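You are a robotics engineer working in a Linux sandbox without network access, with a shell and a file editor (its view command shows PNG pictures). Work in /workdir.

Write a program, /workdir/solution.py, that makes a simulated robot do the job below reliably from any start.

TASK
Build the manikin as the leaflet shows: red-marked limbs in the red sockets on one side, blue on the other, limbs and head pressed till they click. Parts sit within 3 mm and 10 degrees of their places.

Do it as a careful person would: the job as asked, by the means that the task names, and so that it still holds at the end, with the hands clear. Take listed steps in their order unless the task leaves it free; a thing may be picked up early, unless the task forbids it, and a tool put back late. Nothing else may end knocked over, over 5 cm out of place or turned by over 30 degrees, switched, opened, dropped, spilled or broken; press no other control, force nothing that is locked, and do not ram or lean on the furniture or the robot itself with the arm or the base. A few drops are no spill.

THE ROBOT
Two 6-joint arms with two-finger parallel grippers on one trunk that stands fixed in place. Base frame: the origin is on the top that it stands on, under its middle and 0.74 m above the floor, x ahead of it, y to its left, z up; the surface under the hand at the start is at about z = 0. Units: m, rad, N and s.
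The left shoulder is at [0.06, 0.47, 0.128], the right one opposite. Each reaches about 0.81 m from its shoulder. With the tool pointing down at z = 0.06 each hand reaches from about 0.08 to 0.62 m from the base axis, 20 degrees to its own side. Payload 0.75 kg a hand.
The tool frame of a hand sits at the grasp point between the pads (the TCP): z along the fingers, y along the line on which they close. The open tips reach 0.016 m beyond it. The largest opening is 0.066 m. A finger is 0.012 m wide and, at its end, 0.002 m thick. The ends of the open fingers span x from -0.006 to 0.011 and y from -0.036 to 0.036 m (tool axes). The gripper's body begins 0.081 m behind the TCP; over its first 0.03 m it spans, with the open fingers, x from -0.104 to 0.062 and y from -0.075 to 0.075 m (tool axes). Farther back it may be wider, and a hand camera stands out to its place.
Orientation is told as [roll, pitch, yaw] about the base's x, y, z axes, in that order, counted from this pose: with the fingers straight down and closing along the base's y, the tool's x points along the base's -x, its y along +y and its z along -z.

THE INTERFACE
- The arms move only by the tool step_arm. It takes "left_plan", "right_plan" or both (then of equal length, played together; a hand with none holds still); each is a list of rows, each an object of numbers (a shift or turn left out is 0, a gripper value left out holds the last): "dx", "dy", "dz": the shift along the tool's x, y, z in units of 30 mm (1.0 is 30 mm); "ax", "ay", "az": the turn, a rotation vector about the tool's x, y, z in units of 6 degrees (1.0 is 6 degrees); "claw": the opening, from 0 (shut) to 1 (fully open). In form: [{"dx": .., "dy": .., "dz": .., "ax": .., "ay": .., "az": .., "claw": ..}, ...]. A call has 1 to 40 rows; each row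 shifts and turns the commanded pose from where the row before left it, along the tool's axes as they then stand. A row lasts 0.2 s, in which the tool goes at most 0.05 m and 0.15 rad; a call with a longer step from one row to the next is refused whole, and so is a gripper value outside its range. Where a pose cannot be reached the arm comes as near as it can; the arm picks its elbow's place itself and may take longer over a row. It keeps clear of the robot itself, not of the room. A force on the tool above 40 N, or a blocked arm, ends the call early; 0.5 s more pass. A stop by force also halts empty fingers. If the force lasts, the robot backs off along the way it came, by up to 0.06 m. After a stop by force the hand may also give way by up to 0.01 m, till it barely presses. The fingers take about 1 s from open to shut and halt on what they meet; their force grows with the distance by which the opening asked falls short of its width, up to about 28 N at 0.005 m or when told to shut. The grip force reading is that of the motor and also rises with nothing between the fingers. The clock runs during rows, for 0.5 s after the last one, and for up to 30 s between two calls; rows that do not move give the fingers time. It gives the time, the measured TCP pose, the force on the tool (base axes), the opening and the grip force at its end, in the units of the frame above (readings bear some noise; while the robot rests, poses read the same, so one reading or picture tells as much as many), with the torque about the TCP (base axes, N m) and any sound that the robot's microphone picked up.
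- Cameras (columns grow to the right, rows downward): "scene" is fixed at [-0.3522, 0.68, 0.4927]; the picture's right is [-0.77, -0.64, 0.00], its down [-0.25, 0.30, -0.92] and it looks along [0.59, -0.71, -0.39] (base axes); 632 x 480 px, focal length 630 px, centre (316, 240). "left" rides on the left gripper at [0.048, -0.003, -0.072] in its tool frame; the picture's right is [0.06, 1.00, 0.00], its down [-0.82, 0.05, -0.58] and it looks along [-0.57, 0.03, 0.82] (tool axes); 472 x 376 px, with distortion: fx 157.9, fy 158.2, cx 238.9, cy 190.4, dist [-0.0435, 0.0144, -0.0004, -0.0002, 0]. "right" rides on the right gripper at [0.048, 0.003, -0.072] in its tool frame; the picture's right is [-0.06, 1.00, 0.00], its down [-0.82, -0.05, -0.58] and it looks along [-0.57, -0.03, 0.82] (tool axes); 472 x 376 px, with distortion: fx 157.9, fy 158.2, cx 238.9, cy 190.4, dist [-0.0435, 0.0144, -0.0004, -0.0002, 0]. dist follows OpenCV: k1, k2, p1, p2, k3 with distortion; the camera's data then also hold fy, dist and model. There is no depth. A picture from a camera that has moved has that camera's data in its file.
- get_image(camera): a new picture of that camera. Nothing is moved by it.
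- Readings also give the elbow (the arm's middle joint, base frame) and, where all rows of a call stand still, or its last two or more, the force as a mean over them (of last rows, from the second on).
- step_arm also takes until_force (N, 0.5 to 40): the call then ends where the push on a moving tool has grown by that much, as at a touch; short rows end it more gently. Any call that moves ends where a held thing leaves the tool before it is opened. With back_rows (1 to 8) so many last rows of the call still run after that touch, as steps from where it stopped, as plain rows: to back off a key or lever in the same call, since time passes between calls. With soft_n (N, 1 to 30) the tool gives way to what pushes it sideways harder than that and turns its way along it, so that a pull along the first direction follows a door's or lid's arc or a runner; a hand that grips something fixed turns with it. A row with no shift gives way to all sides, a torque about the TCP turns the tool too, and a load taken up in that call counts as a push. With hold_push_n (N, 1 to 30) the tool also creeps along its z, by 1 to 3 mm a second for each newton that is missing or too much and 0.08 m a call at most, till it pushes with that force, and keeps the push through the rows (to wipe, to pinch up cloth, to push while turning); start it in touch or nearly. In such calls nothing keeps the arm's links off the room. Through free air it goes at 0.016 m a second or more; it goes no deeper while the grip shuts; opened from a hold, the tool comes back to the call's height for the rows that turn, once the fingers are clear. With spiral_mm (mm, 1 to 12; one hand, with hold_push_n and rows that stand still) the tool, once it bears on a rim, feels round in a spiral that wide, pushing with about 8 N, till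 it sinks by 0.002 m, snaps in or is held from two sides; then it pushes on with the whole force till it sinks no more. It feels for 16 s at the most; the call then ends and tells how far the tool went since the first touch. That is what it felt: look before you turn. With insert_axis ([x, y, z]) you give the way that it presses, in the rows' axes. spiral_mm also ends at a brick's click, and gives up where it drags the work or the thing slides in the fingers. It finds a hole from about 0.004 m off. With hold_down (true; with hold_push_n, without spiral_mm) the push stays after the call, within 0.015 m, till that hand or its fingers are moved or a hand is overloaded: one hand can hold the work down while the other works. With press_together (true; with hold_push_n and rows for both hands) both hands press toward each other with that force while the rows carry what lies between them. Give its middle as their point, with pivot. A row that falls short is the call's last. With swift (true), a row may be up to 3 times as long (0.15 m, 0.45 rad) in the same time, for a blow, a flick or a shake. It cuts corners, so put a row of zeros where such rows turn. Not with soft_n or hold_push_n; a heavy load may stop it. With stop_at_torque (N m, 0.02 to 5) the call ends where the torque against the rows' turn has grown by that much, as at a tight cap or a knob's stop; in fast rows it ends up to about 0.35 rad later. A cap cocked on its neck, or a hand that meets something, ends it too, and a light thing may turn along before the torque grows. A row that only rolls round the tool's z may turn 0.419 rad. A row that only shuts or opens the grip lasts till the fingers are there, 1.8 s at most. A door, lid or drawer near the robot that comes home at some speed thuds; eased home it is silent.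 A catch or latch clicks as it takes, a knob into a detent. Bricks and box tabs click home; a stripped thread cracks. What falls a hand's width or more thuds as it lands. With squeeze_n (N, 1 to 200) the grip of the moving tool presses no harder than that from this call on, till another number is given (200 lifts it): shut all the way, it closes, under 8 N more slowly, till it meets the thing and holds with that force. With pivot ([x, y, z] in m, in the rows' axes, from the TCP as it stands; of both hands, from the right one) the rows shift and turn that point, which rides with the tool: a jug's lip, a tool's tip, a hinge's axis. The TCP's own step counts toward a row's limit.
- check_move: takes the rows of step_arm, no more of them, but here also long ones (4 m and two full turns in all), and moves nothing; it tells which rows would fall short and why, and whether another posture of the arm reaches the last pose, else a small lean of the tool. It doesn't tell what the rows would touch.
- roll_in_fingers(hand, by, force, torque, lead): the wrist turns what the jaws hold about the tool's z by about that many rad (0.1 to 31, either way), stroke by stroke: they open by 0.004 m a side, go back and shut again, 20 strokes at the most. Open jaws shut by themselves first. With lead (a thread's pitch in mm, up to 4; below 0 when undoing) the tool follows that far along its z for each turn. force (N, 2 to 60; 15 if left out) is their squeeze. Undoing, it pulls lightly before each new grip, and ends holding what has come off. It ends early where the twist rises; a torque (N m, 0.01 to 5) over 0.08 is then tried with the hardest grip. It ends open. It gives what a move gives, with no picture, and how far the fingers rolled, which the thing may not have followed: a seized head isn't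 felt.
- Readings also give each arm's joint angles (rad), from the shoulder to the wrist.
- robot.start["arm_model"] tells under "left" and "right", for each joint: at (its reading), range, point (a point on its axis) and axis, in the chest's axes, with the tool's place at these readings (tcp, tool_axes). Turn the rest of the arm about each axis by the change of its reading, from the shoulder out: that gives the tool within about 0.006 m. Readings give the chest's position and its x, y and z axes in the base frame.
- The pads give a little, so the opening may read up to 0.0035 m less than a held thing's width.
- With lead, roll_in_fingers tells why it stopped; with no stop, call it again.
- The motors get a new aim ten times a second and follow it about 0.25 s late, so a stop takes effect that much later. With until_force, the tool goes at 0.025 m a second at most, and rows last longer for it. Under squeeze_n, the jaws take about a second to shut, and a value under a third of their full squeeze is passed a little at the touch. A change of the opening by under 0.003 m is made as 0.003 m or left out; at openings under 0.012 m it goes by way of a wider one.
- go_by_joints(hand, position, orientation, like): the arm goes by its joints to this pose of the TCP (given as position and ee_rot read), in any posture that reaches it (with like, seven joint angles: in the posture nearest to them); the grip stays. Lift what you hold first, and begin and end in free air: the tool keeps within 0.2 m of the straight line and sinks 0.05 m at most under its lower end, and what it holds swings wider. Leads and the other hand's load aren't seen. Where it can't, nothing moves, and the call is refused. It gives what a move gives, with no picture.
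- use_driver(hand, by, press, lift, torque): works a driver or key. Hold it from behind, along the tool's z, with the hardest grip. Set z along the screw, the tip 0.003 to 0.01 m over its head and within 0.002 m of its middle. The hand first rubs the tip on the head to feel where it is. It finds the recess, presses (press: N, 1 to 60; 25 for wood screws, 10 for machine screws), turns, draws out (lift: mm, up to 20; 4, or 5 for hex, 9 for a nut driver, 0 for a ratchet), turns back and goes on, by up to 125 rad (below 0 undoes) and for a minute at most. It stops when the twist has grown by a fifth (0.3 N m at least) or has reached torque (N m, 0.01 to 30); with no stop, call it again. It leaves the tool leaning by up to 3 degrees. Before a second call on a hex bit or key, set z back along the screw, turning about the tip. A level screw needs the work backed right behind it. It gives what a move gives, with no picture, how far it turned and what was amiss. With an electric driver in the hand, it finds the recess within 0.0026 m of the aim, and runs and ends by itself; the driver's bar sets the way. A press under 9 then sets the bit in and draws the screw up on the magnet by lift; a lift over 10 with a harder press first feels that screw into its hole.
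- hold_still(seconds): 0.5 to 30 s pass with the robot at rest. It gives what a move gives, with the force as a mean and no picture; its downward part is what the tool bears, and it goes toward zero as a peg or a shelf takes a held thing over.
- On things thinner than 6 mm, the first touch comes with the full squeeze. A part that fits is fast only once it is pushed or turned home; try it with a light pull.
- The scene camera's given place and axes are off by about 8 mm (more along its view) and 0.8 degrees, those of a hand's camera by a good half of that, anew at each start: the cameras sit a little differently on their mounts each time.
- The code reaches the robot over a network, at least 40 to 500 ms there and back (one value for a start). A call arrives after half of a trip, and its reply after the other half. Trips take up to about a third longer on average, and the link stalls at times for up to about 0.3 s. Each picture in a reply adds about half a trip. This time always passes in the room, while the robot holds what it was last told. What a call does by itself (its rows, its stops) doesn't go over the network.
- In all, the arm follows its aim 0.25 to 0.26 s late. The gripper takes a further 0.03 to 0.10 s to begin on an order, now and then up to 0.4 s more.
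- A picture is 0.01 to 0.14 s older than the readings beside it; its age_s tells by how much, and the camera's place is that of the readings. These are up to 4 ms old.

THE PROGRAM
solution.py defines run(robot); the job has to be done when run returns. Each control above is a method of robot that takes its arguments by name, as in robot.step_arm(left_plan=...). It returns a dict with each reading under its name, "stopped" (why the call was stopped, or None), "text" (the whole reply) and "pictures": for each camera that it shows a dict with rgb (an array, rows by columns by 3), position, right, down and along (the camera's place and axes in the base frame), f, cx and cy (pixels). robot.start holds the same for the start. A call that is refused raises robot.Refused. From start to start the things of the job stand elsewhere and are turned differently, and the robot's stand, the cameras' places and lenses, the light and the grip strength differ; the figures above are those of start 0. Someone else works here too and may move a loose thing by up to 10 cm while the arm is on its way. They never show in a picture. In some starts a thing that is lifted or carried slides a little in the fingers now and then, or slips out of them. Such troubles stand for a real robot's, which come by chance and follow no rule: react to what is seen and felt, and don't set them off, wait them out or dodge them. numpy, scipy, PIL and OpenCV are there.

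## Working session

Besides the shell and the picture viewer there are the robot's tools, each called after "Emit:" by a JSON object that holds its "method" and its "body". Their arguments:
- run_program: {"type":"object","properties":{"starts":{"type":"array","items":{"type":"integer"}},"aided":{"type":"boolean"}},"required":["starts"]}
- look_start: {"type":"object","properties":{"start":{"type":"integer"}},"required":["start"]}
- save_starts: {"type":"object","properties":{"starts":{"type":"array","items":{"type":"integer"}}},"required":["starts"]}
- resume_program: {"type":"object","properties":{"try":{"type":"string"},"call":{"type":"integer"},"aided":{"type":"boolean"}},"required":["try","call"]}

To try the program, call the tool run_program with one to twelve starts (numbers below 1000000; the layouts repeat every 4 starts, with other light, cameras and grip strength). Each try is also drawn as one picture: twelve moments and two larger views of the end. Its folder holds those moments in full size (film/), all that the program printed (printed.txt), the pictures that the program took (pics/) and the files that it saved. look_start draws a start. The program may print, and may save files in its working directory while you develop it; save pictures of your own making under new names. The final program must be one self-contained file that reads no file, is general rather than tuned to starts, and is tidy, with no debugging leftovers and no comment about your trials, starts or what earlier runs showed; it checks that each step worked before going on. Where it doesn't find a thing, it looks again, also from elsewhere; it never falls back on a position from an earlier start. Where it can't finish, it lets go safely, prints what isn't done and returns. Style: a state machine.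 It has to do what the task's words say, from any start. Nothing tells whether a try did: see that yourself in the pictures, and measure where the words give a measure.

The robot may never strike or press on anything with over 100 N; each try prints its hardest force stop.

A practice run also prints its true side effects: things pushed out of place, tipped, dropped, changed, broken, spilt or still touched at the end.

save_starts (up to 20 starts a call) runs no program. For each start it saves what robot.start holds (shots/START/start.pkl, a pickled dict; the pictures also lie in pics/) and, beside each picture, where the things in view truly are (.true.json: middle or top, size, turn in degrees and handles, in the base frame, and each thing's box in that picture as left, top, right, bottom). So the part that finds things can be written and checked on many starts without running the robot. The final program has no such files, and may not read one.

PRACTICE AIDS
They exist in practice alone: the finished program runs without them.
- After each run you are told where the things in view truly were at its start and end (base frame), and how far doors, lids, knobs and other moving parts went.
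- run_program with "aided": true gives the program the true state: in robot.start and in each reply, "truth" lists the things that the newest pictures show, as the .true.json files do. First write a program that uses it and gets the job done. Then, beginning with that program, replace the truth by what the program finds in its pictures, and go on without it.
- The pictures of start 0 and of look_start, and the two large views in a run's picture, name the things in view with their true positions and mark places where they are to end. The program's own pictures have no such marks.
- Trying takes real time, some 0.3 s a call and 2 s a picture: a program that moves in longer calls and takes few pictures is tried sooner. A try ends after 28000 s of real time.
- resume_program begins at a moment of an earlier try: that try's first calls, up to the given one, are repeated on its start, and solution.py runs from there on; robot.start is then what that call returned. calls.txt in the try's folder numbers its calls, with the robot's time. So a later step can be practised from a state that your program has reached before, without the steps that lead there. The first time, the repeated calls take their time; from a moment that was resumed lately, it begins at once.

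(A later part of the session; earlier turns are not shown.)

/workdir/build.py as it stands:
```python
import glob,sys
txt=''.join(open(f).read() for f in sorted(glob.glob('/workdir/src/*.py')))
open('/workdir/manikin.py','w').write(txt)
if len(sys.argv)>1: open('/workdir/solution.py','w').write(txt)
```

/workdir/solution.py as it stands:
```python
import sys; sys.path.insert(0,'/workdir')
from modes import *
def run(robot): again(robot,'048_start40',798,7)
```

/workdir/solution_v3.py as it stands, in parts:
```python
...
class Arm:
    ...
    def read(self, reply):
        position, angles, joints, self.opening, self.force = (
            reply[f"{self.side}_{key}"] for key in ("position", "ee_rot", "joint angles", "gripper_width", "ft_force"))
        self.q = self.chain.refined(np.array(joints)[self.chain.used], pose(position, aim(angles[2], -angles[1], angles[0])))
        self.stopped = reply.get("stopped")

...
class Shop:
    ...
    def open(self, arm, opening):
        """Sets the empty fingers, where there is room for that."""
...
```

Emit:
{"method": "resume_program", "body": {"try": "048_start40", "call": 798, "aided": true}}

```text
start 40: the program ran to its end; ended at 1632 s after 110 calls; force stops 0; side effects: none; picture: runs/049_start40/film.png
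truly, at the start (base frame, m): manikin stand middle [0.22, 0.08, 0.149], turned -89.0 degrees; manikin pelvis middle [0.131, -0.045, 0.016], turned -117.0 degrees; manikin waist ball middle [0.079, 0.071, 0.009], turned -81.0 degrees; manikin chest middle [0.04, 0.226, 0.029], turned -58.0 degrees; manikin neck middle [0.156, -0.145, 0.008], turned -112.0 degrees; straight manikin leg middle [0.27, 0.218, 0.084], turned -85.0 degrees; bent manikin leg middle [0.244, -0.094, 0.084], turned -91.0 degrees; raised manikin arm middle [0.261, 0.333, 0.15], turned -85.0 degrees; hanging manikin arm middle [0.235, -0.216, 0.07], turned -91.0 degrees; manikin head middle [0.047, -0.185, 0.02], turned -123.0 degrees; leaflet middle [0.485, 0.155, 0.133], turned -88.0 degrees; limb holder middle [0.242, -0.151, 0.053], turned -91.0 degrees; limb holder middle [0.268, 0.263, 0.053], turned -85.0 degrees
truly, at the end (base frame, m): manikin stand middle [0.22, 0.08, 0.149], turned -90.0 degrees; manikin pelvis middle [0.219, 0.08, 0.177], turned -89.0 degrees; manikin waist ball middle [0.22, 0.079, 0.202], turned -46.0 degrees; manikin chest middle [0.22, 0.08, 0.24], turned -89.0 degrees; manikin neck middle [0.22, 0.079, 0.277], turned -100.0 degrees; straight manikin leg middle [0.213, 0.099, 0.084], turned -91.0 degrees; bent manikin leg middle [0.21, 0.054, 0.084], turned -91.0 degrees; raised manikin arm middle [0.262, 0.333, 0.15], turned -85.0 degrees; hanging manikin arm middle [0.235, -0.216, 0.07], turned -91.0 degrees; manikin head middle [0.219, 0.08, 0.304], turned 89.0 degrees; leaflet middle [0.485, 0.155, 0.133], turned -88.0 degrees; limb holder middle [0.267, 0.263, 0.053], turned -85.0 degrees; limb holder middle [0.242, -0.151, 0.053], turned -91.0 degrees
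```

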